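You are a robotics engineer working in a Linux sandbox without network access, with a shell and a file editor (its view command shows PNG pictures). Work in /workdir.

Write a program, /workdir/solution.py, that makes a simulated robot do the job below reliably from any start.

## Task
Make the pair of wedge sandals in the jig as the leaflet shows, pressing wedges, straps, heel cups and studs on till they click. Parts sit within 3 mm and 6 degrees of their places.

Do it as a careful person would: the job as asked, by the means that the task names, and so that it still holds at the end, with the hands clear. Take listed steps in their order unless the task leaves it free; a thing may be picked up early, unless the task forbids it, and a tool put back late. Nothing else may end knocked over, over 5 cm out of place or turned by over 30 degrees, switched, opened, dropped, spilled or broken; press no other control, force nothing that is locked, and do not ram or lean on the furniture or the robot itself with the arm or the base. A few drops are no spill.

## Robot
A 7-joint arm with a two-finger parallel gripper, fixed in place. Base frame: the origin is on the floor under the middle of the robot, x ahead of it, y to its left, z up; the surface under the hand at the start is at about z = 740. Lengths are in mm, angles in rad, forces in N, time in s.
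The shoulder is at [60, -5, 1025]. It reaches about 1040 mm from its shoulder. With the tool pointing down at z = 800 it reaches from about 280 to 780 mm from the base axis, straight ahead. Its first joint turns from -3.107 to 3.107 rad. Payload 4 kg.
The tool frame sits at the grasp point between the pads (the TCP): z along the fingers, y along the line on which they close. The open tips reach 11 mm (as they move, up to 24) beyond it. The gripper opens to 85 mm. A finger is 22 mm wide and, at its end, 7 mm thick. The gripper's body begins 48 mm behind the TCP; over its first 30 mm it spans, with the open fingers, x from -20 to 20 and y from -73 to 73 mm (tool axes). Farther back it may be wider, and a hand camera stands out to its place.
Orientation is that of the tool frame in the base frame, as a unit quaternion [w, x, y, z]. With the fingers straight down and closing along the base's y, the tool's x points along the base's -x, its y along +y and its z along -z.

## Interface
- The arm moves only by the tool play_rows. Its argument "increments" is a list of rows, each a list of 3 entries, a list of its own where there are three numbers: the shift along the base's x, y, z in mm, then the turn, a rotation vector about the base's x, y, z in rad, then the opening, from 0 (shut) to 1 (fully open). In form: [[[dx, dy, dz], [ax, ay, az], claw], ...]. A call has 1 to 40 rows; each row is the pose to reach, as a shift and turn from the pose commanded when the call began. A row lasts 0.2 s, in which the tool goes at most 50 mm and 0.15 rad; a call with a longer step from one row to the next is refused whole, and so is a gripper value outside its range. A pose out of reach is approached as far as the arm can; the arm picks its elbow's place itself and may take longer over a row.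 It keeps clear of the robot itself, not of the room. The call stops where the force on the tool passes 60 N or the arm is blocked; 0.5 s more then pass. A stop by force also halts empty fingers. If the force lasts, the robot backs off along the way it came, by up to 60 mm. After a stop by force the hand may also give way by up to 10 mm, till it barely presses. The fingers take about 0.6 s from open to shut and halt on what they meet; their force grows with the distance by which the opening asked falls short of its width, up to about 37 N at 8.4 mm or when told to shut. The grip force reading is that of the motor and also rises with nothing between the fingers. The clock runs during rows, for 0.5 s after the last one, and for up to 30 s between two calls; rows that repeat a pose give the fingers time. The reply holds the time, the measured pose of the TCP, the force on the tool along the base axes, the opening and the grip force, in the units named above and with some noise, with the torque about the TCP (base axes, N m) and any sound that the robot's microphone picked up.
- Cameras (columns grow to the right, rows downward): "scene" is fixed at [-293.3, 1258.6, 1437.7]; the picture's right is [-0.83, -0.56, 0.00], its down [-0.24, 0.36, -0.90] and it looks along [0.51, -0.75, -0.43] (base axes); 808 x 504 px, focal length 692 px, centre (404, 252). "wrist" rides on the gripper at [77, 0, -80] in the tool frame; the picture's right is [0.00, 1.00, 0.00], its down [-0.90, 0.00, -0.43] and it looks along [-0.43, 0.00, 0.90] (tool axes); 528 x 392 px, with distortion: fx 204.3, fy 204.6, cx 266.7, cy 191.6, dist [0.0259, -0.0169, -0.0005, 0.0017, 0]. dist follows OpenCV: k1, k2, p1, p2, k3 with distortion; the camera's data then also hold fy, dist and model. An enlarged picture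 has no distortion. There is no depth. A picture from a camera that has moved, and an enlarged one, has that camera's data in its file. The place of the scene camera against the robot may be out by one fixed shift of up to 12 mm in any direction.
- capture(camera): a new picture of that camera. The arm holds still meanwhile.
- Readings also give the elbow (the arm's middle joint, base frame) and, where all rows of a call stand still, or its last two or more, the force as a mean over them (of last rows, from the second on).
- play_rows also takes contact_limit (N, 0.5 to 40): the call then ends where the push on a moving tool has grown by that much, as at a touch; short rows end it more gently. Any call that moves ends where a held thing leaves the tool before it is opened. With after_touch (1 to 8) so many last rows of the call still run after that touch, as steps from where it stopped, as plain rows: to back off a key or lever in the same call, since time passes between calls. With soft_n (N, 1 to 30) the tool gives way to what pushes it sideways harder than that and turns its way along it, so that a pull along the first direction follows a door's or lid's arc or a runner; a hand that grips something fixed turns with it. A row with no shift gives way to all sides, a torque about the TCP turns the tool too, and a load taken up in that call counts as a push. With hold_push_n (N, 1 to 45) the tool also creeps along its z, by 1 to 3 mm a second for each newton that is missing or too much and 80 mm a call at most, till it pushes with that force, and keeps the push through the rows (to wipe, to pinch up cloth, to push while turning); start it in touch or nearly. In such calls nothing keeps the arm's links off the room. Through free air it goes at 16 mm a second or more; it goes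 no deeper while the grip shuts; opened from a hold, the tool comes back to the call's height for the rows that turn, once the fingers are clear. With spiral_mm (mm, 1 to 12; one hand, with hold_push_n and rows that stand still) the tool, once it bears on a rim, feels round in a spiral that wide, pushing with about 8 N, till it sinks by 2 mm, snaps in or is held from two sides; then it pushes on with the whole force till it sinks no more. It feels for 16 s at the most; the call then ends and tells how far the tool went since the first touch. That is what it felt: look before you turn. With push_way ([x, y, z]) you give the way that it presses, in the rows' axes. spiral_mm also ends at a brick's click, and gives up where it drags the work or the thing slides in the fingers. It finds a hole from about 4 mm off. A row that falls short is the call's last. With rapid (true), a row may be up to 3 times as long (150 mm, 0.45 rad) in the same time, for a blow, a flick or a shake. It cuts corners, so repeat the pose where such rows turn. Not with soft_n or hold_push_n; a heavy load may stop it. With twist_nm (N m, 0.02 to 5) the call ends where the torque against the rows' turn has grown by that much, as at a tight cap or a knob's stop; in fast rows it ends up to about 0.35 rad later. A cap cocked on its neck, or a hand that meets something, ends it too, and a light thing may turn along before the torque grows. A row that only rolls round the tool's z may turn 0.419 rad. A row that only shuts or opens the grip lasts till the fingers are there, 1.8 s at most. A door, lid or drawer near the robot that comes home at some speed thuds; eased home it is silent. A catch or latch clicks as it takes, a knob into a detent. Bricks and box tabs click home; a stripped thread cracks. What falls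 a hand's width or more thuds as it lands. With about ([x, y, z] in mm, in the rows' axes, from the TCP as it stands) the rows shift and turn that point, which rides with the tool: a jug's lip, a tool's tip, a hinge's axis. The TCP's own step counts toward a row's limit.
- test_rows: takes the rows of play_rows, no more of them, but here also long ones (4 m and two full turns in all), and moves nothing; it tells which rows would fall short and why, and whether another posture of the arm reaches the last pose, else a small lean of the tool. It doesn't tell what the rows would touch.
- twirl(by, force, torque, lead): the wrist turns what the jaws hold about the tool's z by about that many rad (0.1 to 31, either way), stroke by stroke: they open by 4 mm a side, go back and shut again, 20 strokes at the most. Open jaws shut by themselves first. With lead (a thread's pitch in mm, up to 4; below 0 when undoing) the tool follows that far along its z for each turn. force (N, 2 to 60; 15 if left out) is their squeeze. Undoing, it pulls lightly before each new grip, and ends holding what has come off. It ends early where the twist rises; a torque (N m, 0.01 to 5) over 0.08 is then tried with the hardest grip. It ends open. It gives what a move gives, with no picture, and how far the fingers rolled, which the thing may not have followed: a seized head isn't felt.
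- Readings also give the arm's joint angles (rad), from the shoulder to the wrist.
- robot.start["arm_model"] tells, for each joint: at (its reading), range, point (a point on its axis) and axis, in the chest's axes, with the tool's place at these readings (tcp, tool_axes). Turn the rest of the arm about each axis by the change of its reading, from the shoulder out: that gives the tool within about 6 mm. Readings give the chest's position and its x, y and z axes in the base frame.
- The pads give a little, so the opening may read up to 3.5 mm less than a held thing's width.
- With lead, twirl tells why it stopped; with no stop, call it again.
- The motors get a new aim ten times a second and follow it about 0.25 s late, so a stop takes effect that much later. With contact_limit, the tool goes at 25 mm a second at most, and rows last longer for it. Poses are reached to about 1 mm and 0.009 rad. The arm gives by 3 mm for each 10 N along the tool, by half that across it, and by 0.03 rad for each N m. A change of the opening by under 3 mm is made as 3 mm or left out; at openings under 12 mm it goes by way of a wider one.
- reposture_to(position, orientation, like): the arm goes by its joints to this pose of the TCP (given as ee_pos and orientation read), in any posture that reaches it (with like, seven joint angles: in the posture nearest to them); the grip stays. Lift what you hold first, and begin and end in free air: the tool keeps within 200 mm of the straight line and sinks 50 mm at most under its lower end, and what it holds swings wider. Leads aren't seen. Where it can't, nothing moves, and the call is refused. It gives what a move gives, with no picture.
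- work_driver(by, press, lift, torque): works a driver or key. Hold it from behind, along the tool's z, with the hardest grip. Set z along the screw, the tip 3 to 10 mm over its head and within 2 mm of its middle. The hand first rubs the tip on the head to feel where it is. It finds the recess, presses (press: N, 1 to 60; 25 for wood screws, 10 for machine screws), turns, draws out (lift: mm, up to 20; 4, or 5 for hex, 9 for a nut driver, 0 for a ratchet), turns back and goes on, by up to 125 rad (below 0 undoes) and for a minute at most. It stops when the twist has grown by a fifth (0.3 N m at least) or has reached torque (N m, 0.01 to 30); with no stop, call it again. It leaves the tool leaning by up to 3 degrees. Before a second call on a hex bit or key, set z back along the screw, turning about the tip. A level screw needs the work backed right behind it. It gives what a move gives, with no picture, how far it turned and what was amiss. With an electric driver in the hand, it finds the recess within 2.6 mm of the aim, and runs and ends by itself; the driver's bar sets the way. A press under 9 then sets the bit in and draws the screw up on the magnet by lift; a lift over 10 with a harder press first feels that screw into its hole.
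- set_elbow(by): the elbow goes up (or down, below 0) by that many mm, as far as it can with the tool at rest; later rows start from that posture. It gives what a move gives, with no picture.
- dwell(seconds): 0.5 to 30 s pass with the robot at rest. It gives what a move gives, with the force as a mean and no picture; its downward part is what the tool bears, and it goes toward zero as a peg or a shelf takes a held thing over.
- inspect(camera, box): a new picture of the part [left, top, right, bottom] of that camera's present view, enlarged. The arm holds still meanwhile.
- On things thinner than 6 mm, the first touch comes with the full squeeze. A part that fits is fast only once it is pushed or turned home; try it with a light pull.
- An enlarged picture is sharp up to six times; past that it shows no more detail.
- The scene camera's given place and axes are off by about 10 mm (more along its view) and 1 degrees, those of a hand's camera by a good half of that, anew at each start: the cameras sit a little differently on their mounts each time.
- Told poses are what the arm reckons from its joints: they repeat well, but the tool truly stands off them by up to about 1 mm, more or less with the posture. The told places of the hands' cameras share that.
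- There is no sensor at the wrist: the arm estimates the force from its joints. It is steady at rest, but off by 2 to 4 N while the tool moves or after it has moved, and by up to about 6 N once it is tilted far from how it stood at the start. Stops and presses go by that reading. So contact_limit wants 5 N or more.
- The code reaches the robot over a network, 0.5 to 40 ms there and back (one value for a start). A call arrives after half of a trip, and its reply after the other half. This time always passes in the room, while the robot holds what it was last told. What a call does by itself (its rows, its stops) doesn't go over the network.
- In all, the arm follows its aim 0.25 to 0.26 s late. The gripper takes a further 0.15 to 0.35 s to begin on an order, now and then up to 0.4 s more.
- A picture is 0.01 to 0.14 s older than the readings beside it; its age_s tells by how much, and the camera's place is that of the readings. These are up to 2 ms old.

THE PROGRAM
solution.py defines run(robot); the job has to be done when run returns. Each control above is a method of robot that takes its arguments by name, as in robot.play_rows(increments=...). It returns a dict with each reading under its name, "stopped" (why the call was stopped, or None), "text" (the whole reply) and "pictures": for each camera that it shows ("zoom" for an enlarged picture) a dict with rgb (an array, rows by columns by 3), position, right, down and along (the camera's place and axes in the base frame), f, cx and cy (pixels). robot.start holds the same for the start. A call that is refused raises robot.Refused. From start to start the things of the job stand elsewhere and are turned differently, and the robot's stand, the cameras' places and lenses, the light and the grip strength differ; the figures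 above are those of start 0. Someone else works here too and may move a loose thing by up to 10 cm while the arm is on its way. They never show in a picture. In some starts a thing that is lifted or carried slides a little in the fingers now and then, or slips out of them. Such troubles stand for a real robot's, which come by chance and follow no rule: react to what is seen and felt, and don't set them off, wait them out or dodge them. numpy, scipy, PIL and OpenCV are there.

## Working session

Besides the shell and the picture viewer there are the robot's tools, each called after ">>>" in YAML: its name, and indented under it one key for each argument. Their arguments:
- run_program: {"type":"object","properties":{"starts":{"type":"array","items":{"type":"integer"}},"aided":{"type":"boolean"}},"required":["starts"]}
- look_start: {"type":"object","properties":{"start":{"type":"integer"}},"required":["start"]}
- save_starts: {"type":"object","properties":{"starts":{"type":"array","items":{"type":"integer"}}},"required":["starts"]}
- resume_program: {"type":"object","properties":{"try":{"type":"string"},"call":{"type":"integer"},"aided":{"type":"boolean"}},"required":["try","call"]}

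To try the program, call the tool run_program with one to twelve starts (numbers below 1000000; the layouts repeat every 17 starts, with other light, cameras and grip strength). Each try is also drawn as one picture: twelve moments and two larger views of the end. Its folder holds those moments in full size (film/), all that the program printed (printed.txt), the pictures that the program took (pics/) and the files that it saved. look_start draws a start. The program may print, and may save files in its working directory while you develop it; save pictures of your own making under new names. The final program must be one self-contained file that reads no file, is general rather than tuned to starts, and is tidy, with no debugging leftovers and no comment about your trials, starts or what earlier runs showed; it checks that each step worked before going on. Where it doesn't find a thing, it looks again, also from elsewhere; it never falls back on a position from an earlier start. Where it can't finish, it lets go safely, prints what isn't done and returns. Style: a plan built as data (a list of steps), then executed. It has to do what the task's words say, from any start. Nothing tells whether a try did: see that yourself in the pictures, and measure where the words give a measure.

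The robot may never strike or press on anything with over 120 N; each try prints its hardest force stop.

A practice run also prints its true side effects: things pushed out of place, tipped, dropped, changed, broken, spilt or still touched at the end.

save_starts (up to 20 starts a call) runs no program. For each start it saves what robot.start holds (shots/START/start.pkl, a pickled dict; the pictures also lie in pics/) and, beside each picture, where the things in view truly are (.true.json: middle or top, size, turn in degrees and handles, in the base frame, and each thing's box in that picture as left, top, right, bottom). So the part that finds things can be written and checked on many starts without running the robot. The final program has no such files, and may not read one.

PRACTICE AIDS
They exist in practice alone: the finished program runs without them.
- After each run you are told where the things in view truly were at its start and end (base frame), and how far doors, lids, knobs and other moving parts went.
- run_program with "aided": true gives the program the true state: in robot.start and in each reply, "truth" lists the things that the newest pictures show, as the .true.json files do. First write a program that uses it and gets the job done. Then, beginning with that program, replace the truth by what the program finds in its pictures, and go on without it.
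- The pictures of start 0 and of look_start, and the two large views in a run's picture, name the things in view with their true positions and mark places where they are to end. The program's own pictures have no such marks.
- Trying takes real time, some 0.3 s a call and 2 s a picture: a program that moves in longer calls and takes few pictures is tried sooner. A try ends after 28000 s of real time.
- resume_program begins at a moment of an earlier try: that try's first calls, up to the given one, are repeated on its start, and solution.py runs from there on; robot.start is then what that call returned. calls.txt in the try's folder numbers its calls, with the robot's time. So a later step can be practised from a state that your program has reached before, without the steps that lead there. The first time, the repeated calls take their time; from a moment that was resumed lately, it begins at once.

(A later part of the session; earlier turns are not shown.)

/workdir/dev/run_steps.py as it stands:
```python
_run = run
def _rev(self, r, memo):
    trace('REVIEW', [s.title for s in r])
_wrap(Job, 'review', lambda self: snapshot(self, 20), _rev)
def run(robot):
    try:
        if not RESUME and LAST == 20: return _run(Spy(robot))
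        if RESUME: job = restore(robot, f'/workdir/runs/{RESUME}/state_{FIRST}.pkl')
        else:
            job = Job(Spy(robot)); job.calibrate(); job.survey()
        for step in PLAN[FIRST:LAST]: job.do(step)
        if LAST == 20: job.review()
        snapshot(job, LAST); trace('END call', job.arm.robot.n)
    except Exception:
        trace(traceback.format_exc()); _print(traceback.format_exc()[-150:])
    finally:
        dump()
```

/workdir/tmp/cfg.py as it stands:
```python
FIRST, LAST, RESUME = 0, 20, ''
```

View /workdir/tmp/a.png

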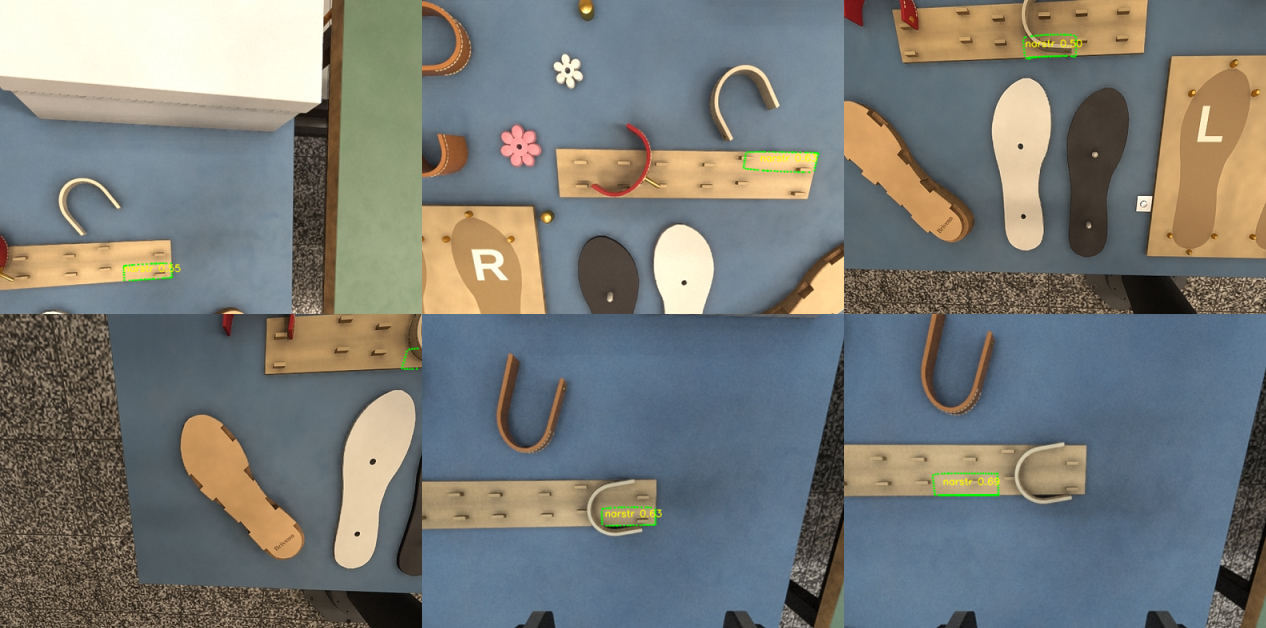

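```bash
cd /workdir && wc -l src/*.py && cat build.sh steps.sh
```

```text
   95 src/a_geometry.py
  116 src/b_mesh.py
  325 src/c_parts.py
  271 src/d_vision.py
  274 src/e_scene.py
  232 src/f_arm.py
  190 src/g_planner.py
  434 src/h_job.py
 1937 total
#!/bin/bash
# build.sh [extra files]: concatenates src/*.py and the extras into solution.py
cd /workdir; for f in src/*.py "$@"; do cat $f; echo; done | python3 -c "
import sys,re
print(re.sub(r'\n{4,}','\n\n\n',sys.stdin.read()).rstrip())" > solution.py; python3 -m py_compile solution.py && wc -l solution.py; rm -rf __pycache__
#!/bin/bash
# steps.sh FIRST LAST [RUN_DIR]: debug build that does PLAN[FIRST:LAST], resumed from RUN_DIR's state
cd /workdir; echo "FIRST, LAST, RESUME = $1, $2, '$3'" > tmp/cfg.py; ./build.sh dev/debug.py $X tmp/cfg.py dev/run_steps.py
[ -n "$3" ] && python3 -c "import pickle;print('call',pickle.load(open('runs/$3/state_$1.pkl','rb'))['n'])"
true
```

```bash
cd /workdir && cat src/c_parts.py src/d_vision.py
```

```text
# --------------------------------------------------------------------------------- parts
# Frame of the left sandal: x to its right, y to the toe, z up. The right one is its mirror.

MIRROR = np.diag([-1.0, 1, 1, 1])
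SIDES = {"left": np.eye(4), "right": MIRROR}
SOLE = np.array([
    1.1, -116.0, 6.4, -114.8, 11.5, -112.8, 16.3, -109.8, 20.5, -105.7, 23.4, -101.1, 25.1,
    -95.9, 26.6, -89.4, 27.5, -82.3, 27.2, -73.8, 26.2, -62.4, 24.7, -49.1, 22.5, -36.5, 21.1,
    -27.3, 21.0, -18.7, 21.9, -9.0, 23.4, 1.5, 24.9, 9.3, 28.5, 17.3, 33.4, 27.9, 35.9, 36.5,
    38.4, 46.6, 39.9, 55.7, 40.4, 65.0, 40.3, 74.8, 39.3, 83.2, 37.4, 90.4, 34.7, 97.5, 31.8,
    103.2, 28.0, 108.2, 22.8, 112.1, 17.8, 114.5, 12.7, 116.1, 8.0, 116.0, 2.9, 115.2, -3.1,
    112.7, -9.5, 109.2, -15.7, 104.6, -21.6, 99.2, -26.6, 92.9, -30.8, 86.3, -34.0, 79.2, -36.9,
    70.7, -39.2, 61.7, -40.3, 54.0, -40.4, 45.8, -39.4, 35.1, -38.2, 24.2, -35.5, 11.9, -33.4,
    -0.4, -31.8, -12.5, -31.3, -22.1, -31.2, -37.4, -31.2, -51.8, -31.5, -67.2, -31.9, -79.4,
    -31.3, -87.5, -29.7, -94.8, -27.8, -100.8, -24.7, -105.8, -20.3, -110.0, -15.0, -113.3,
    -9.9, -115.1, -4.1, -116.0]).reshape(-1, 2)
SOLE_PINS = (-2.65, -61.9), (-1.84, 35.9)
SOLE_IN_JIG = shift(x=-57.75)
JIG_PINS = ((-59.9, -120.5), (-92.1, -94.85), (-27.6, -94.85), (-91.8, 89.8), (-15.25, 89.8),
            (-47.9, 120.4))
JIG_THICKNESS = 10.2
NOTCHES = (((-44.33, -23.42, 17.66), (3.6, 22.46, 20.88), (57.43, 80.37, 34.16)),
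           ((-44.33, -23.42, -26.85), (3.6, 22.46, -30.21), (45.51, 68.36, -32.84)))
NOTCH_FLOOR, HEEL_LEDGE = 7.52, 25.62
HEEL_CENTRE, HEEL_RADIUS, HEEL_END = (-2.15, -86.84), 23.54, -75.86
TOE_SKEW = 0.171
RACK_TABS = ((-135.5, 8.1), (-135.5, -20), (-64.6, 20.1), (-64.6, -7.8), (-22.6, 12), (-22.6, -12),
             (32.3, 12), (32.3, -12), (75.7, 13), (75.7, -13), (124.1, 13), (124.1, -13))


def jig_mesh():
    pins = [lathe([(4, 0), (4, 3.83), (1.9, 7.16)], 12).moved(shift(*at)) for at in JIG_PINS]
    clamp = prism(rectangle(-143, -121.2, -59, -39), -JIG_THICKNESS, 0).without_edges()
    half = joined([marking(SOLE, 0).moved(SOLE_IN_JIG), clamp] + pins)
    letter = np.array([[-75, 34.1], [-43.6, 34.1], [-43.6, 41], [-66.1, 41], [-66.1, 76.1], [-75, 76.1]])
    board = prism(rectangle(-121.14, 121.14, -129.24, 128.9), -JIG_THICKNESS, 0)
    return board + half + half.moved(MIRROR) + marking(letter, 0)


def outsole_mesh():
    pin = lathe([(3.5, 8), (3.5, 22), (1.45, 25)], 16)
    return joined([prism(SOLE, 0.6, 8, 0.8)] + [pin.moved(shift(*at)) for at in SOLE_PINS])


def midsole_mesh():
    return joined([prism(SOLE, 0.6, 9, 0.8)] + [marking(circle(3.78) + at, 9) for at in SOLE_PINS])


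def wedge_mesh():
    """A base plate, a ledge for the heel cup and the notched, sloping body."""
    toe = np.argmax(SOLE[:, 1])
    flanks = SOLE[:toe + 1], np.vstack([SOLE[:1], SOLE[:toe - 1:-1]])
    rims, ledges = [], []
    for flank, notches in zip(flanks, NOTCHES):
        def edge(y):
            return np.interp(y, flank[:, 1], flank[:, 0]), y, 1
        rim, last = [edge(HEEL_END)], HEEL_END
        for start, end, wall in notches:
            rim += [(x, y, 1) for x, y in flank if last + 2 < y < start - 2]
            rim += [edge(start), (wall, start, 0), (wall, end, 0), edge(end)]
            last = end
        rims.append(rim + [(x, y, 1) for x, y in flank if y > last + 2])
        ledges.append([(x, y) for x, y in flank if y < HEEL_END - 2] + [edge(HEEL_END + 1)[:2]])
    arc = -circle(HEEL_RADIUS, 28)[:15] + HEEL_CENTRE
    core = level(np.vstack([[arc[0, 0], HEEL_END], arc, [arc[-1, 0], HEEL_END]]), 0)
    plan = np.vstack([core, rims[0], rims[1][-2::-1]])
    outline, bevel = plan[:, :2], 1.22 * plan[:, 2]
    fall = np.clip((outline[:, 1] + 70.04) / 114.48, 0, 1)
    top = 35.64 - 18.08 * fall ** 2 * (3 - 2 * fall)
    face = inset(outline, bevel)
    corner = (bevel > 0) & (np.roll(bevel, 1) * np.roll(bevel, -1) == 0)
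    face[corner] = outline[corner] - np.sign(outline[corner]) * [1.22, 0]
    body = loft([level(outline, 0.76), level(outline, top - bevel - 0.01), level(face, top)])
    ledge = inset(np.array(ledges[1][:0:-1] + ledges[0]), 0.08)
    return body + prism(inset(SOLE, 0.08), 0.8, NOTCH_FLOOR) + prism(ledge, 3, HEEL_LEDGE)


def toe_strap_mesh():
    skew = np.eye(4)
    skew[1, 0] = TOE_SKEW
    post = lathe([(2.33, 44), (2.33, 62.25), (0.95, 64.2)], 16)
    collar = lathe([(7.94, 43.1), (7.94, 44.75)])
    return arch(75.4, 43.6, 31.7, 22.05, 3.75, 0.5).moved(skew) + collar + post


def heel_cup_mesh():
    return arch(55.6, 37.7, 27.75, 41.9, 3.84, 0.5).moved(shift(0, 9.95, 20.95) @ turn(x=np.pi / 2))


def flower_mesh(petals, at, length, width, waist, top, hub, hub_top):
    oval = circle(1, 14) * [width, length]
    petal = loft([level(oval * size + [0, at], z) for size, z in ((0.78, 0), (1, waist), (0.8, top))])
    ring = joined([petal.moved(turn(z=2 * np.pi * k / petals)) for k in range(petals)])
    return ring + prism(circle(hub, 24), 0, hub_top) + marking(circle(2.93), hub_top)


def stud_mesh():
    return lathe([(7.45, 0), (7.45, 8.82), (5.83, 11.79), (3, 12.8)], 24)


def rack_mesh():
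    tabs = [prism(rectangle(-6.9, 6.9, -1.7, 1.7) + at, 4.1, 13) for at in RACK_TABS]
    return joined([prism(rectangle(-151.65, 151.65, -26.8, 26.8), 0, 4.1)] + tabs)


def slab(x0, x1, y0, y1, height):
    """A box in small facets, so that a camera close by still sees most of them whole."""
    corners = rectangle(x0, x1, y0, y1)
    outline = np.vstack([np.linspace(a, b, 5)[:-1] for a, b in zip(corners, np.roll(corners, -1, 0))])
    return loft([level(outline, z) for z in np.linspace(0, height, 5)])


def leaflet_mesh():
    foot = prism(rectangle(-180, 180, 10, 150), 0, 3).without_edges()
    return slab(-210, 210, 0, 4, 298).moved(shift(z=9.1) @ turn(x=-0.54)) + foot


def cloud(mesh):
    """Points on the surface, about a millimetre apart."""
    random = np.random.default_rng(0)
    a, b, c = mesh.triangles.transpose(1, 0, 2)
    area = np.linalg.norm(np.cross(b - a, c - a), axis=1)
    chosen = random.choice(len(a), min(int(area.sum() / 2), 100000), p=area / area.sum())
    faces = (random.dirichlet([1, 1, 1], len(chosen))[..., None] * mesh.triangles[chosen]).sum(1)
    start, along = mesh.edges[:, 0], mesh.edges[:, 1] - mesh.edges[:, 0]
    count = np.ceil(np.linalg.norm(along, axis=1) / 1.5).astype(int)
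    share = np.concatenate([np.arange(n) / n for n in count if n])[:, None]
    return np.vstack([faces, np.repeat(start, count, 0) + np.repeat(along, count, 0) * share])


def spaced(points, spacing):
    """The numbers of some points, one from each cell of a grid."""
    cells = np.floor(points / spacing) @ 4096.0 ** np.arange(points.shape[1])
    return np.unique(cells, return_index=True)[1]


def thinned(points, spacing):
    return points[spaced(points, spacing)]


class Pinch(NamedTuple):
    """The pads close along `axis` on what lies within `reach` of `point`, `depth` from their tips."""
    point: tuple
    axis: tuple
    reach: float
    depth: float
    price: float = 0.0
    to_seat: bool = True


class Press(NamedTuple):
    """The fingertips, this far open along the thing's x, bear down on both sides of `point`."""
    point: tuple
    opening: float = 0.0


class Kind:
    """A sort of thing.

    turns: in how many turns about its z it looks the same. downs: which of its directions
    may point down when it is laid out or set down; falls: and which else after a fall.
    pinches: the ways to hold it. press: the way to push it home. seat_lean: how far the
    fingers may lean while they put it on the sandal. give: by what share of its width a
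    soft thing is squeezed.
    """

    def __init__(self, name, mesh, colour, turns=1, downs=(-UP,), falls=(), pinches=(), press=None,
                 seat_lean=0.3, give=0.0):
        self.name, self.mesh, self.colour = name, mesh, colour
        self.downs, self.falls = unit(downs), [unit(down) for down in falls]
        self.pinches, self.press, self.seat_lean, self.give = pinches, press, seat_lean, give
        self.symmetries = [turn(z=2 * np.pi * k / turns) for k in range(turns)]
        self.points = cloud(mesh)
        self.corners = np.unique(mesh.triangles.reshape(-1, 3).round(3), axis=0)
        self.centre = (self.corners.min(0) + self.corners.max(0)) / 2
        if turns > 1:
            self.centre[:2] = 0
        self.radius = np.linalg.norm(self.corners - self.centre, axis=1).max()
        self.solid, self.tiny = self.radius > 100, self.radius < 12
        self.area = min(4 * len(thinned(apply(align(down, -UP), self.points)[:, :2], 2))
                        for down in self.downs)

    def offset(self, seat, pose):
        """How far it is off its seat: at its centre, in height at any point, or by its turn."""
        error = inverse(seat) @ pose
        spin = 0 if len(self.symmetries) > 2 else abs(heading(error))
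        return max(np.linalg.norm(apply(error, self.centre) - self.centre), 35 * spin,
                   abs(apply(error, self.corners) - self.corners)[:, 2].max())

    def outline(self, pose, margin):
        """Points round it at this pose, with a margin."""
        return apply(pose, self.centre + (self.corners - self.centre) * (1 + margin / self.radius))

    def squeezed(self, tool, share):
        """Its shape when a tool at this pose in its frame has pressed it to a share of its width."""
        kind = copy(self)
        kind.mesh = self.mesh.moved(tool @ np.diag([1, share, 1, 1]) @ inverse(tool))
        return kind

    def standing(self, rotation, spot):
        """The pose with this rotation, its centre over the spot and its lowest point as high."""
        x, y, _ = apply(rotation, self.centre)
        return shift(*spot - np.array([x, y, apply(rotation, self.corners)[:, 2].min()])) @ rotation

    def resting(self, pose, floor):
        """The pose of rest on the floor that is nearest to this one."""
        downs = np.vstack([apply(pose @ s, [*self.downs, *self.falls]) - pose[:3, 3] for s in self.symmetries])
        rotation = align(downs[np.argmin(downs[:, 2])], -UP) @ frame(pose[:3, :3])
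        return self.standing(rotation, [*apply(pose, self.centre)[:2], floor])


def sole_pinches(z, depth):
    places = (-20, 0), (-34, 1), (-8, 1.5), (-52, 2), (-70, 4), (62, 5)
    return [Pinch((0, y, z), (1, 0, 0), 50, depth, price) for y, price in places]


def band(span, height, rise):
    """Places all along the band of an arch, as x and z, with the direction through it."""
    a, b, angle = span / 2 - 2, rise - 2, np.linspace(0, np.pi, 13)
    bow = [(a * np.cos(t), height - rise + b * np.sin(t), (b * np.cos(t), 0, a * np.sin(t))) for t in angle]
    return bow + [(x, z, (x, 0, 0)) for x in (a, -a) for z in np.arange(8, height - rise - 4, 14)]


def band_pinches(span, height, rise, skew=0.0):
    """Pinches on the faces of a strap's band and across its edges, to turn it over."""
    places = band(span, height, rise)
    return ([Pinch((x, skew * x, z), through, 9, 4, 2.5, False) for x, z, through in places]
            + [Pinch((x, skew * x, z), (-skew, 1, 0), 30, 7, 4, False) for x, z, _ in places[::2]])


def strap(name, colour, span, height, rise, width, thickness, grips):
    legs = [Pinch((0, 0, z), (1, 0, 0), 50, 4, price) for z, price in grips]
    crown = [Pinch((0, 0, height - 2), (0, 1, 0), 30, 7, 4)]
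    return Kind(name, arch(span, height, rise, width, thickness, 0.5), colour, turns=2,
                downs=(-UP, (0, -1, 0)), falls=((1, 0, 0), (0.3, 0, 0.95)), seat_lean=0.15,
                pinches=legs + crown + band_pinches(span, height, rise), press=Press((0, 0, height)))


def toe_strap(name, mirror):
    """Its legs are too short to hold in the notches, so it goes to its seat by its crown."""
    skew = TOE_SKEW * mirror[0, 0]
    legs = [Pinch((0, 0, z), (1, 0, 0), 50, 4, price, False) for z, price in ((12.5, 0), (14.5, 2))]
    crown = [Pinch((0, 0, 41.7), (-skew, 1, 0), 30, 7)]
    return Kind(name, toe_strap_mesh().moved(mirror), "red", turns=2,
                downs=(-UP, (skew, -1, 0)), falls=[(0.75, 0, 0.66)], seat_lean=0.15,
                pinches=legs + crown + band_pinches(75.4, 43.6, 31.7, skew), press=Press((0, 0, 44.6), 9))


def flower(name, colour, petals, *shape):
    pinches = [Pinch((0, 0, shape[3]), (*axis, 0), 30, 2.6, 1.5 * (petals % 2 == k % 2 == 0))
               for k, axis in enumerate(circle(1, 2 * petals)[:petals, ::-1])]
    press = Press((0, 0, shape[-1]), 9)
    return Kind(name, flower_mesh(petals, *shape), colour, petals, pinches=pinches, press=press)


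def heel_cup():
    walls = [Pinch((x, 9.95 - z, 34), (dx, -dz, 0), 9, 12, 2.5, False)
             for x, z, (dx, _, dz) in band(55.6, 37.7, 27.75)]
    across = [Pinch((0, 2, 26), (1, 0, 0), 50, 8), Pinch((0, 2, 34), (1, 0, 0), 50, 5, 1)]
    return Kind("heel cup", heel_cup_mesh(), "brown", falls=((0, 1, 0), (0, -1, 0)), seat_lean=0.15,
                pinches=across + walls, press=Press((0, -2, 41.9), 44), give=0.11)


def catalogue():
    kinds = [
        Kind("jig", jig_mesh(), "wood"),
        Kind("leaflet", leaflet_mesh(), "pale"),
        Kind("box", slab(-159, 159, -97, 97, 110), "pale", 2),
        strap("narrow strap", "pale", 59.7, 58.7, 31.87, 18.07, 3.86, ((22, 0), (13, 1), (5, 4))),
        strap("instep strap", "brown", 53.15, 79.7, 31.87, 19.96, 3.8, ((38, 0), (24, 1), (10, 2))),
        heel_cup(),
        flower("large flower", "pink", 7, 14.69, 8.31, 6.93, 3.25, 5.8, 9.63, 6.79),
        flower("small flower", "pale", 6, 9.94, 5.63, 4.71, 2.56, 5.12, 6.53, 6.12),
        Kind("stud", stud_mesh(), "brass", 12, falls=[(1, 0, 0)], press=Press((0, 0, 12.8)),
             pinches=[Pinch((0, 0, 6), (*axis, 0), 20, 3.5) for axis in circle(1, 12)[:6]]),
    ]
    for side, mirror in SIDES.items():
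        kinds += [
            Kind(f"{side} rack", rack_mesh().moved(mirror), "wood"),
            Kind(f"{side} outsole", outsole_mesh().moved(mirror), "black",
                 pinches=sole_pinches(5, 3), press=Press((0, -13, 8)), give=0.48),
            Kind(f"{side} midsole", midsole_mesh().moved(mirror), "pale",
                 pinches=sole_pinches(5, 3.2), press=Press((0, -13, 9)), give=0.22),
            Kind(f"{side} wedge", wedge_mesh().moved(mirror), "wood",
                 pinches=sole_pinches(12, 8), press=Press((0, -2, 26.6))),
            toe_strap(f"{side} toe strap", mirror),
        ]
    return {kind.name: kind for kind in kinds}


KINDS = catalogue()
FURNITURE = [KINDS["leaflet"], KINDS["box"]]
LOOSE_KINDS = [kind for kind in KINDS.values() if kind.pinches or "rack" in kind.name]


class Step(NamedTuple):
    """A part goes to its seat, which is given in the frame of the part `base` that is there already.

    entry: how high over the seat it meets the pins or notches that guide it.
    """
    title: str
    kind: Kind
    base: Kind
    seat: np.ndarray
    entry: float
    clicks: bool


LEAFLET = (
    ("{} outsole", "jig", SOLE_IN_JIG[:3, 3], 7.2, False),
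< truncated lines 312-325 >
...tep.kind for step in PLAN)

# -------------------------------------------------------------------------------- vision

CONTRASTS = np.array([[1 / 3, 0.9, 0], [1 / 3, -0.9, -0.9], [1 / 3, 0, 0.9]], np.float32) / 120
TINTS = np.array([[1, -0.5, 1 / 3], [0, 1, 1 / 3], [-1, -0.5, 1 / 3]], np.float32)
COLOURS = {  # ranges of warmth, greenness and brightness, as logs against the blue table
    "table": ((-0.12, 0.14), (-0.06, 0.05), (-0.9, 0.45)),
    "black": ((0.3, 0.55), (-0.07, 0.04), (-1.3, -0.35)),
    "pale": ((0.36, 0.68), (-0.05, 0.07), (-0.45, 1.2)),
    "wood": ((0.76, 1.12), (-0.02, 0.1), (-0.8, 0.7)),
    "brown": ((1.0, 1.8), (-0.09, 0.1), (-1.3, 0.25)),
    "red": ((0.75, 2.2), (-1.1, -0.27), (-1.6, 0.1)),
    "pink": ((0.6, 1.0), (-0.42, -0.17), (-0.5, 0.7)),
    "brass": ((0.6, 2.0), (0.13, 0.4), (-1.2, 0.9)),
}
SURE, LIKELY, POOR, FILLED = 0.7, 0.5, 0.35, 0.6
COLOUR_BLUR = np.array([0.1, 0.04, 0.2], np.float32)
FREE = np.array([8, 8, 8, 0.3, 0.3, 0.3])
LEVEL = np.array([3, 3, 2, 0.004, 0.004, 0.03])
UNTURNED = np.array([8, 8, 8, 0.005, 0.005, 0.005])
FLAT = np.array([8, 8, 0.3, 0.003, 0.003, 0.3])


def paint(shape, triangles):
    """The mask of those triangles, given in pixels, that face the viewer."""
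    mask = np.zeros(shape, np.uint8)
    a, b = triangles[:, 1] - triangles[:, 0], triangles[:, 2] - triangles[:, 0]
    facing = triangles[a[:, 0] * b[:, 1] < a[:, 1] * b[:, 0]]
    for triangle in np.round(facing * 8).astype(np.int32):
        cv2.fillConvexPoly(mask, triangle, 1, cv2.LINE_8, 3)
    return mask


def grown(mask, by):
    size = 2 * int(round(by)) + 1
    return cv2.dilate(mask, cv2.getStructuringElement(cv2.MORPH_ELLIPSE, (size, size)))


def hidden(points, triangles):
    """Which points lie behind any of the triangles, all in the camera's frame."""
    rays = (points[:, :2] / points[:, 2:]).astype(np.float32)
    triangles = triangles[triangles[..., 2].min(1) > 10]
    flat = (triangles[..., :2] / triangles[..., 2:]).astype(np.float32)
    low, high = flat.min(1), flat.max(1)
    keep = (low < rays.max(0)).all(1) & (high > rays.min(0)).all(1)
    keep[keep] = np.linalg.det(triangles[keep]) < -1e-3
    triangles, low, high = triangles[keep], low[keep], high[keep]
    u, v = rays[:, :1], rays[:, 1:]
    i, k = np.nonzero((u > low[:, 0]) & (u < high[:, 0]) & (v > low[:, 1]) & (v < high[:, 1]))
    shares = np.einsum("ni,nij->nj", points[i], np.linalg.inv(triangles)[k])
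    behind = np.zeros(len(points), bool)
    behind[i[(shares >= 0).all(1) & (shares.sum(1) > 1.0003)]] = True
    return behind


class Thing:
    """Something at a pose. support: the share of its edges that a picture bore out."""

    def __init__(self, kind, pose, support=1.0, seen=1.0, information=None):
        self.kind, self.pose = kind, pose
        self.support, self.seen, self.information = support, seen, information

    @property
    def centre(self):
        return apply(self.pose, self.kind.centre)

    @property
    def triangles(self):
        return apply(self.pose, self.kind.mesh.triangles)


class View:
    """A picture without distortion, its camera's pose and the fingers in front of it."""

    def __init__(self, picture, pose, fingers, blue):
        self.pose, self.fingers, self.f = pose, fingers, picture["f"]
        self.middle = np.array([picture["cx"], picture["cy"]]) - 0.5
        rgb = cv2.GaussianBlur(picture["rgb"].astype(np.float32), (0, 0), 0.7)
        self.shape, self.contrast = rgb.shape[:2], rgb @ CONTRASTS
        tint = np.log(rgb + 6) @ TINTS
        self.open = grown(self.silhouette(fingers), self.f / 60) == 0
        table = (abs(tint - blue) < [0.12, 0.06, 0.8]).all(2) & self.open
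        self.blue = np.median(tint[table], 0) if table.mean() > 0.04 else blue
        self.tint, self.likenesses = tint - self.blue, {}

    def pixels(self, points):
        local = apply(inverse(self.pose), points)
        return local[..., :2] / np.maximum(local[..., 2:], 1) * self.f + self.middle

    def inside(self, pixels, margin=3):
        return ((pixels > margin) & (pixels < np.array(self.shape[::-1]) - 1 - margin)).all(-1)

    def on_level(self, pixels, z):
        rays = level((pixels - self.middle) / self.f, 1) @ self.pose[:3, :3].T
        return self.pose[:3, 3] + rays * (z - self.pose[2, 3]) / np.minimum(rays[:, 2:], -0.1)

    def grain(self, point):
        """The size of a pixel at this point."""
        return max(apply(inverse(self.pose), point)[2], 30) / self.f

    def area(self, pixels, z):
        return len(pixels) and len(pixels) * self.grain(self.on_level(pixels, z).mean(0)) ** 2

    def silhouette(self, triangles):
        ahead = apply(inverse(self.pose), triangles)[..., 2].min(1) > 10
        return paint(self.shape, self.pixels(triangles[ahead]))

    def likeness(self, colour):
        if colour not in self.likenesses:
            low, high = np.array(COLOURS[colour], np.float32).T
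            excess = (self.tint - np.clip(self.tint, low, high)) / COLOUR_BLUR
            self.likenesses[colour] = np.exp(-(excess ** 2).sum(2)).astype(np.float32)
        return self.likenesses[colour]

    def table_top(self):
        """The mask of the table with all that is on it."""
        table = cv2.erode((self.likeness("table") > 0.7).astype(np.uint8), np.ones((5, 5)))
        if table.any():
            cv2.fillConvexPoly(table, cv2.convexHull(cv2.findNonZero(table)), 1)
        return self.open & (table > 0)

    def edges(self, kind, pose, screens):
        """Points along the edges that should show, with their directions, in the thing's frame.

        Also tells for each which way is outward, if it is on the outline, and what share
        of the edges is neither out of the picture nor behind the screens.
        """
        eye = apply(inverse(pose), self.pose[:3, 3])
        start, end, one, other = kind.mesh.edges.transpose(1, 0, 2)
        front, front_too = [(normal * (eye - start)).sum(1) > 0 for normal in (one, other)]
        crease = ((one * other).sum(1) < 0.35) | (abs((one - other) @ pose[2, :3]) > 0.5)
        shown = np.flatnonzero((front != front_too) | (front & crease))
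        length = np.linalg.norm(np.cross((end - start)[shown], unit(eye - start[shown])), axis=1)
        run = np.cumsum(length)
        spacing = max(3 * self.grain(apply(pose, kind.centre)), run[-1] / 700)
        at = np.arange(spacing / 2, run[-1], spacing)
        k = np.searchsorted(run, at)
        i = shown[k]
        points = end[i] + (start - end)[i] * ((run[k] - at) / length[k])[:, None]
        outward = (one + other)[i] * ((front != front_too) & other.any(1))[i, None]
        local = inverse(self.pose) @ pose
        own = ~hidden(apply(local, points), apply(local, kind.mesh.triangles))
        covered = hidden(apply(local, points), apply(inverse(self.pose), np.vstack([self.fingers, *screens])))
        keep = own & ~covered & self.inside(self.pixels(apply(pose, points)))
        return points[keep], unit(end - start)[i][keep], outward[keep], keep.sum() / max(own.sum(), 1)

    def nearest_edges(self, pixels, across, reach):
        """How far along `across` each pixel is from an edge in the picture, and how sure that is."""
        steps = np.arange(-np.ceil(reach) - 1.5, np.ceil(reach) + 1.6, 0.5)
        sideways = np.array([-1.3, 0, 1.3])[:, None, None, None] * (across[:, ::-1] * [1, -1])[:, None]
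        grid = (pixels[:, None] + across[:, None] * steps[:, None] + sideways).astype(np.float32)
        left, centre, right = [cv2.remap(self.contrast, lane, None, cv2.INTER_LINEAR,
                                         borderMode=cv2.BORDER_REPLICATE) for lane in grid]
        profile = (left + centre + right) / 3
        slope = np.linalg.norm(profile[:, 2:] - profile[:, :-2], axis=2)
        peaks = (slope[:, 1:-1] >= slope[:, 2:]) & (slope[:, 1:-1] > slope[:, :-2])
        best = np.argmax(peaks * np.sqrt(slope[:, 1:-1]) * np.exp(-(steps[2:-2] / reach) ** 2), 1)
        row = np.arange(len(best))
        before, peak, after = (slope[row, best + k] for k in range(3))
        offset = steps[best + 2] + 0.25 * (before - after) / np.minimum(before - 2 * peak + after, -1e-6)
        askew = np.linalg.norm((left - right)[row, best + 2], axis=1) / 2.6
        return offset, peaks[row, best] * np.clip((peak - 1.2 * askew - 0.008) / 0.025, 0, 1)

    def fit(self, kind, guess, spread, reach, screens=()):
        """The thing as the edges show it, at most about `reach` mm from the guess.

        spread: how far it may be shifted along and turned about the base's axes.
        """
        pose, moved, camera = guess, np.zeros(7), self.pose
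        grain = self.grain(apply(guess, kind.centre))
        prior = np.diag(1 / np.r_[spread, 0.25 * grain] ** 2)
        finest = max(0.4, 1.5 * grain)
        for step, span in enumerate([*np.geomspace(max(reach, finest), finest, 6), finest]):
            if step % 3 == 0:
                points, directions, outward, seen = self.edges(kind, pose, screens)
                if len(points) < 8:
                    return Thing(kind, guess, 0, seen)
            world = apply(pose, points)
            pixels = self.pixels(world)
            along = unit(self.pixels(apply(pose, points + 0.1 * directions)) - pixels)
            across = along[:, ::-1] * [1, -1]
            offset, sure = self.nearest_edges(pixels, across, max(span / grain, 2))
            found = (pixels + across * offset[:, None] - self.middle) / self.f
            planes = unit(np.c_[across, -(across * found).sum(1)]) @ camera[:3, :3].T
            centre = apply(pose, kind.centre)
            swelling = np.sign((planes * (outward @ pose[:3, :3].T)).sum(1))
            error = ((world - camera[:3, 3]) * planes).sum(1) + swelling * moved[6]
            jacobian = np.c_[planes, np.cross(world - centre, planes), swelling]
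            scale = 0.45 * span
            weight = sure / (1 + (error / scale) ** 2) ** 2 / (2 * scale) ** 2
            information = jacobian.T @ (jacobian * weight[:, None]) + prior
            change = -np.linalg.solve(information, jacobian.T @ (weight * error) + prior @ moved)
            moved += change
            pose = shift(*centre) @ nudge(change[:6]) @ shift(*-centre) @ pose
        support = np.mean(sure * np.exp(-(error / (0.6 * finest)) ** 2))
        return Thing(kind, pose, support, seen, np.linalg.inv(np.linalg.inv(information)[:6, :6]))

    def follow(self, kind, guess, others, screens=()):
        """Fits a thing near the guess or, where that is clearly better, near one of the other poses.

        The outline of a tiny thing does not tell how it is turned: it stays turned as guessed.
        """
        def refined(pose, reach):
            return self.fit(kind, self.fit(kind, pose, spread, reach, screens).pose, spread, 1.5, screens)

        spread = UNTURNED if kind.tiny else FREE
        near = refined(guess, 4)
        if near.support >= SURE:
            return near
        others = [pose for pose in others if not kind.tiny or difference(pose, guess)[1] < 0.01]
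        rough = sorted((self.fit(kind, pose, spread, 6, screens) for pose in others), key=lambda t: -t.support)
        far = max((refined(t.pose, 3) for t in rough[:4]), key=lambda t: t.support * t.seen ** 0.2)
        return far if far.support > near.support + 0.06 else near

    def filling(self, thing, screens=()):
        """What share of the thing's visible area has its colour."""
        local, kind = inverse(self.pose), thing.kind
        points = apply(thing.pose, kind.points[::1 + len(kind.points) // 3000])
        points = points[spaced(self.pixels(points), kind.radius / 12 / self.grain(thing.centre))]
        covered = hidden(apply(local, points), apply(local, np.vstack([self.fingers, *screens])))
        pixels = self.pixels(points)
        u, v = np.round(pixels[self.inside(pixels, 0) & ~covered]).astype(int).T
        return grown(self.likeness(kind.colour), 1)[v, u].mean() if len(u) else 0.0

    def locate(self, kind, guess, floor, reach, screens=()):
        """The better of two fits: at rest on the floor, or propped up in any way."""
        flat = self.fit(kind, kind.resting(guess, floor), FLAT, reach, screens)
        if not kind.pinches or kind.tiny and flat.support > LIKELY:
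            return flat
        free = self.fit(kind, guess, FREE, reach, screens)
        free = self.fit(kind, free.pose, FREE, reach / 2, screens)
        sunk = apply(free.pose, kind.corners)[:, 2].min() < floor - 3
        return flat if sunk or free.support < flat.support + 0.04 else free

    def guesses(self, kind, evidence, spot, reach, tilts=()):
        """Poses of rest near the spot, best first, by how well the silhouette covers the evidence."""
        cell, eye = max(0.8, kind.radius / 32), self.pose[:3, 3]

        def shadow(points):
            return (eye + (points - eye) * (eye[2] - spot[2]) / np.maximum(eye[2] - points[..., 2:], 40))[..., :2]

        found = []
        for down in [*kind.downs, *tilts]:
            rest = kind.standing(align(down, -UP), np.zeros(3))
            whole = 2 * np.pi / (len(kind.symmetries) if abs(down[2]) > 0.99 else 1)
            yaws = np.linspace(0, whole, int(np.ceil(whole / 0.17)) * (1 + (kind.radius > 80)), False)
            poses = [shift(*spot) @ turn(z=yaw) @ rest for yaw in yaws]
            centre = apply(poses[0], kind.centre)
            shapes = (shadow(np.array([apply(pose, kind.mesh.triangles) for pose in poses])) - shadow(centre)) / cell
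            half, slack = int(min(abs(shapes).max(), 90)) + 4, int(reach / cell) + 1
            steps = np.arange(-half - slack, half + slack + 1) * cell
            grid = np.dstack([*np.meshgrid(steps, -steps) + shadow(centre)[:, None, None], 0 * steps + 0 * steps[:, None] + spot[2]])
            patch = cv2.remap(evidence, self.pixels(grid).astype(np.float32), None, cv2.INTER_LINEAR)
            for pose, shape in zip(poses, shapes):
                body = paint((2 * half + 1,) * 2, shape * [1, -1] + half)
                ring = grown(body, 3) - body
                kernel = (0.65 * body / body.sum() - 0.35 * ring / ring.sum()).astype(np.float32)
                _, score, _, (u, v) = cv2.minMaxLoc(cv2.matchTemplate(patch, kernel, cv2.TM_CCORR))
                by = np.array([u - slack, slack - v]) * cell * (eye[2] - centre[2]) / (eye[2] - spot[2])
                found.append((score, shift(*by) @ pose))
        return sorted(found, key=lambda item: -item[0])

    def search(self, kind, guesses, spread):
        """The best fit of a large thing to some rough guesses, if one is good."""
        fits = []
        for _, pose in distinct(kind, guesses):
            for reach in (28, 12, 4):
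                thing = self.fit(kind, pose, 2 * spread, reach)
                pose = thing.pose
            fits.append(thing)
        return max((t for t in fits if t.support > LIKELY and t.seen > 0.4), key=lambda t: t.support, default=None)
```

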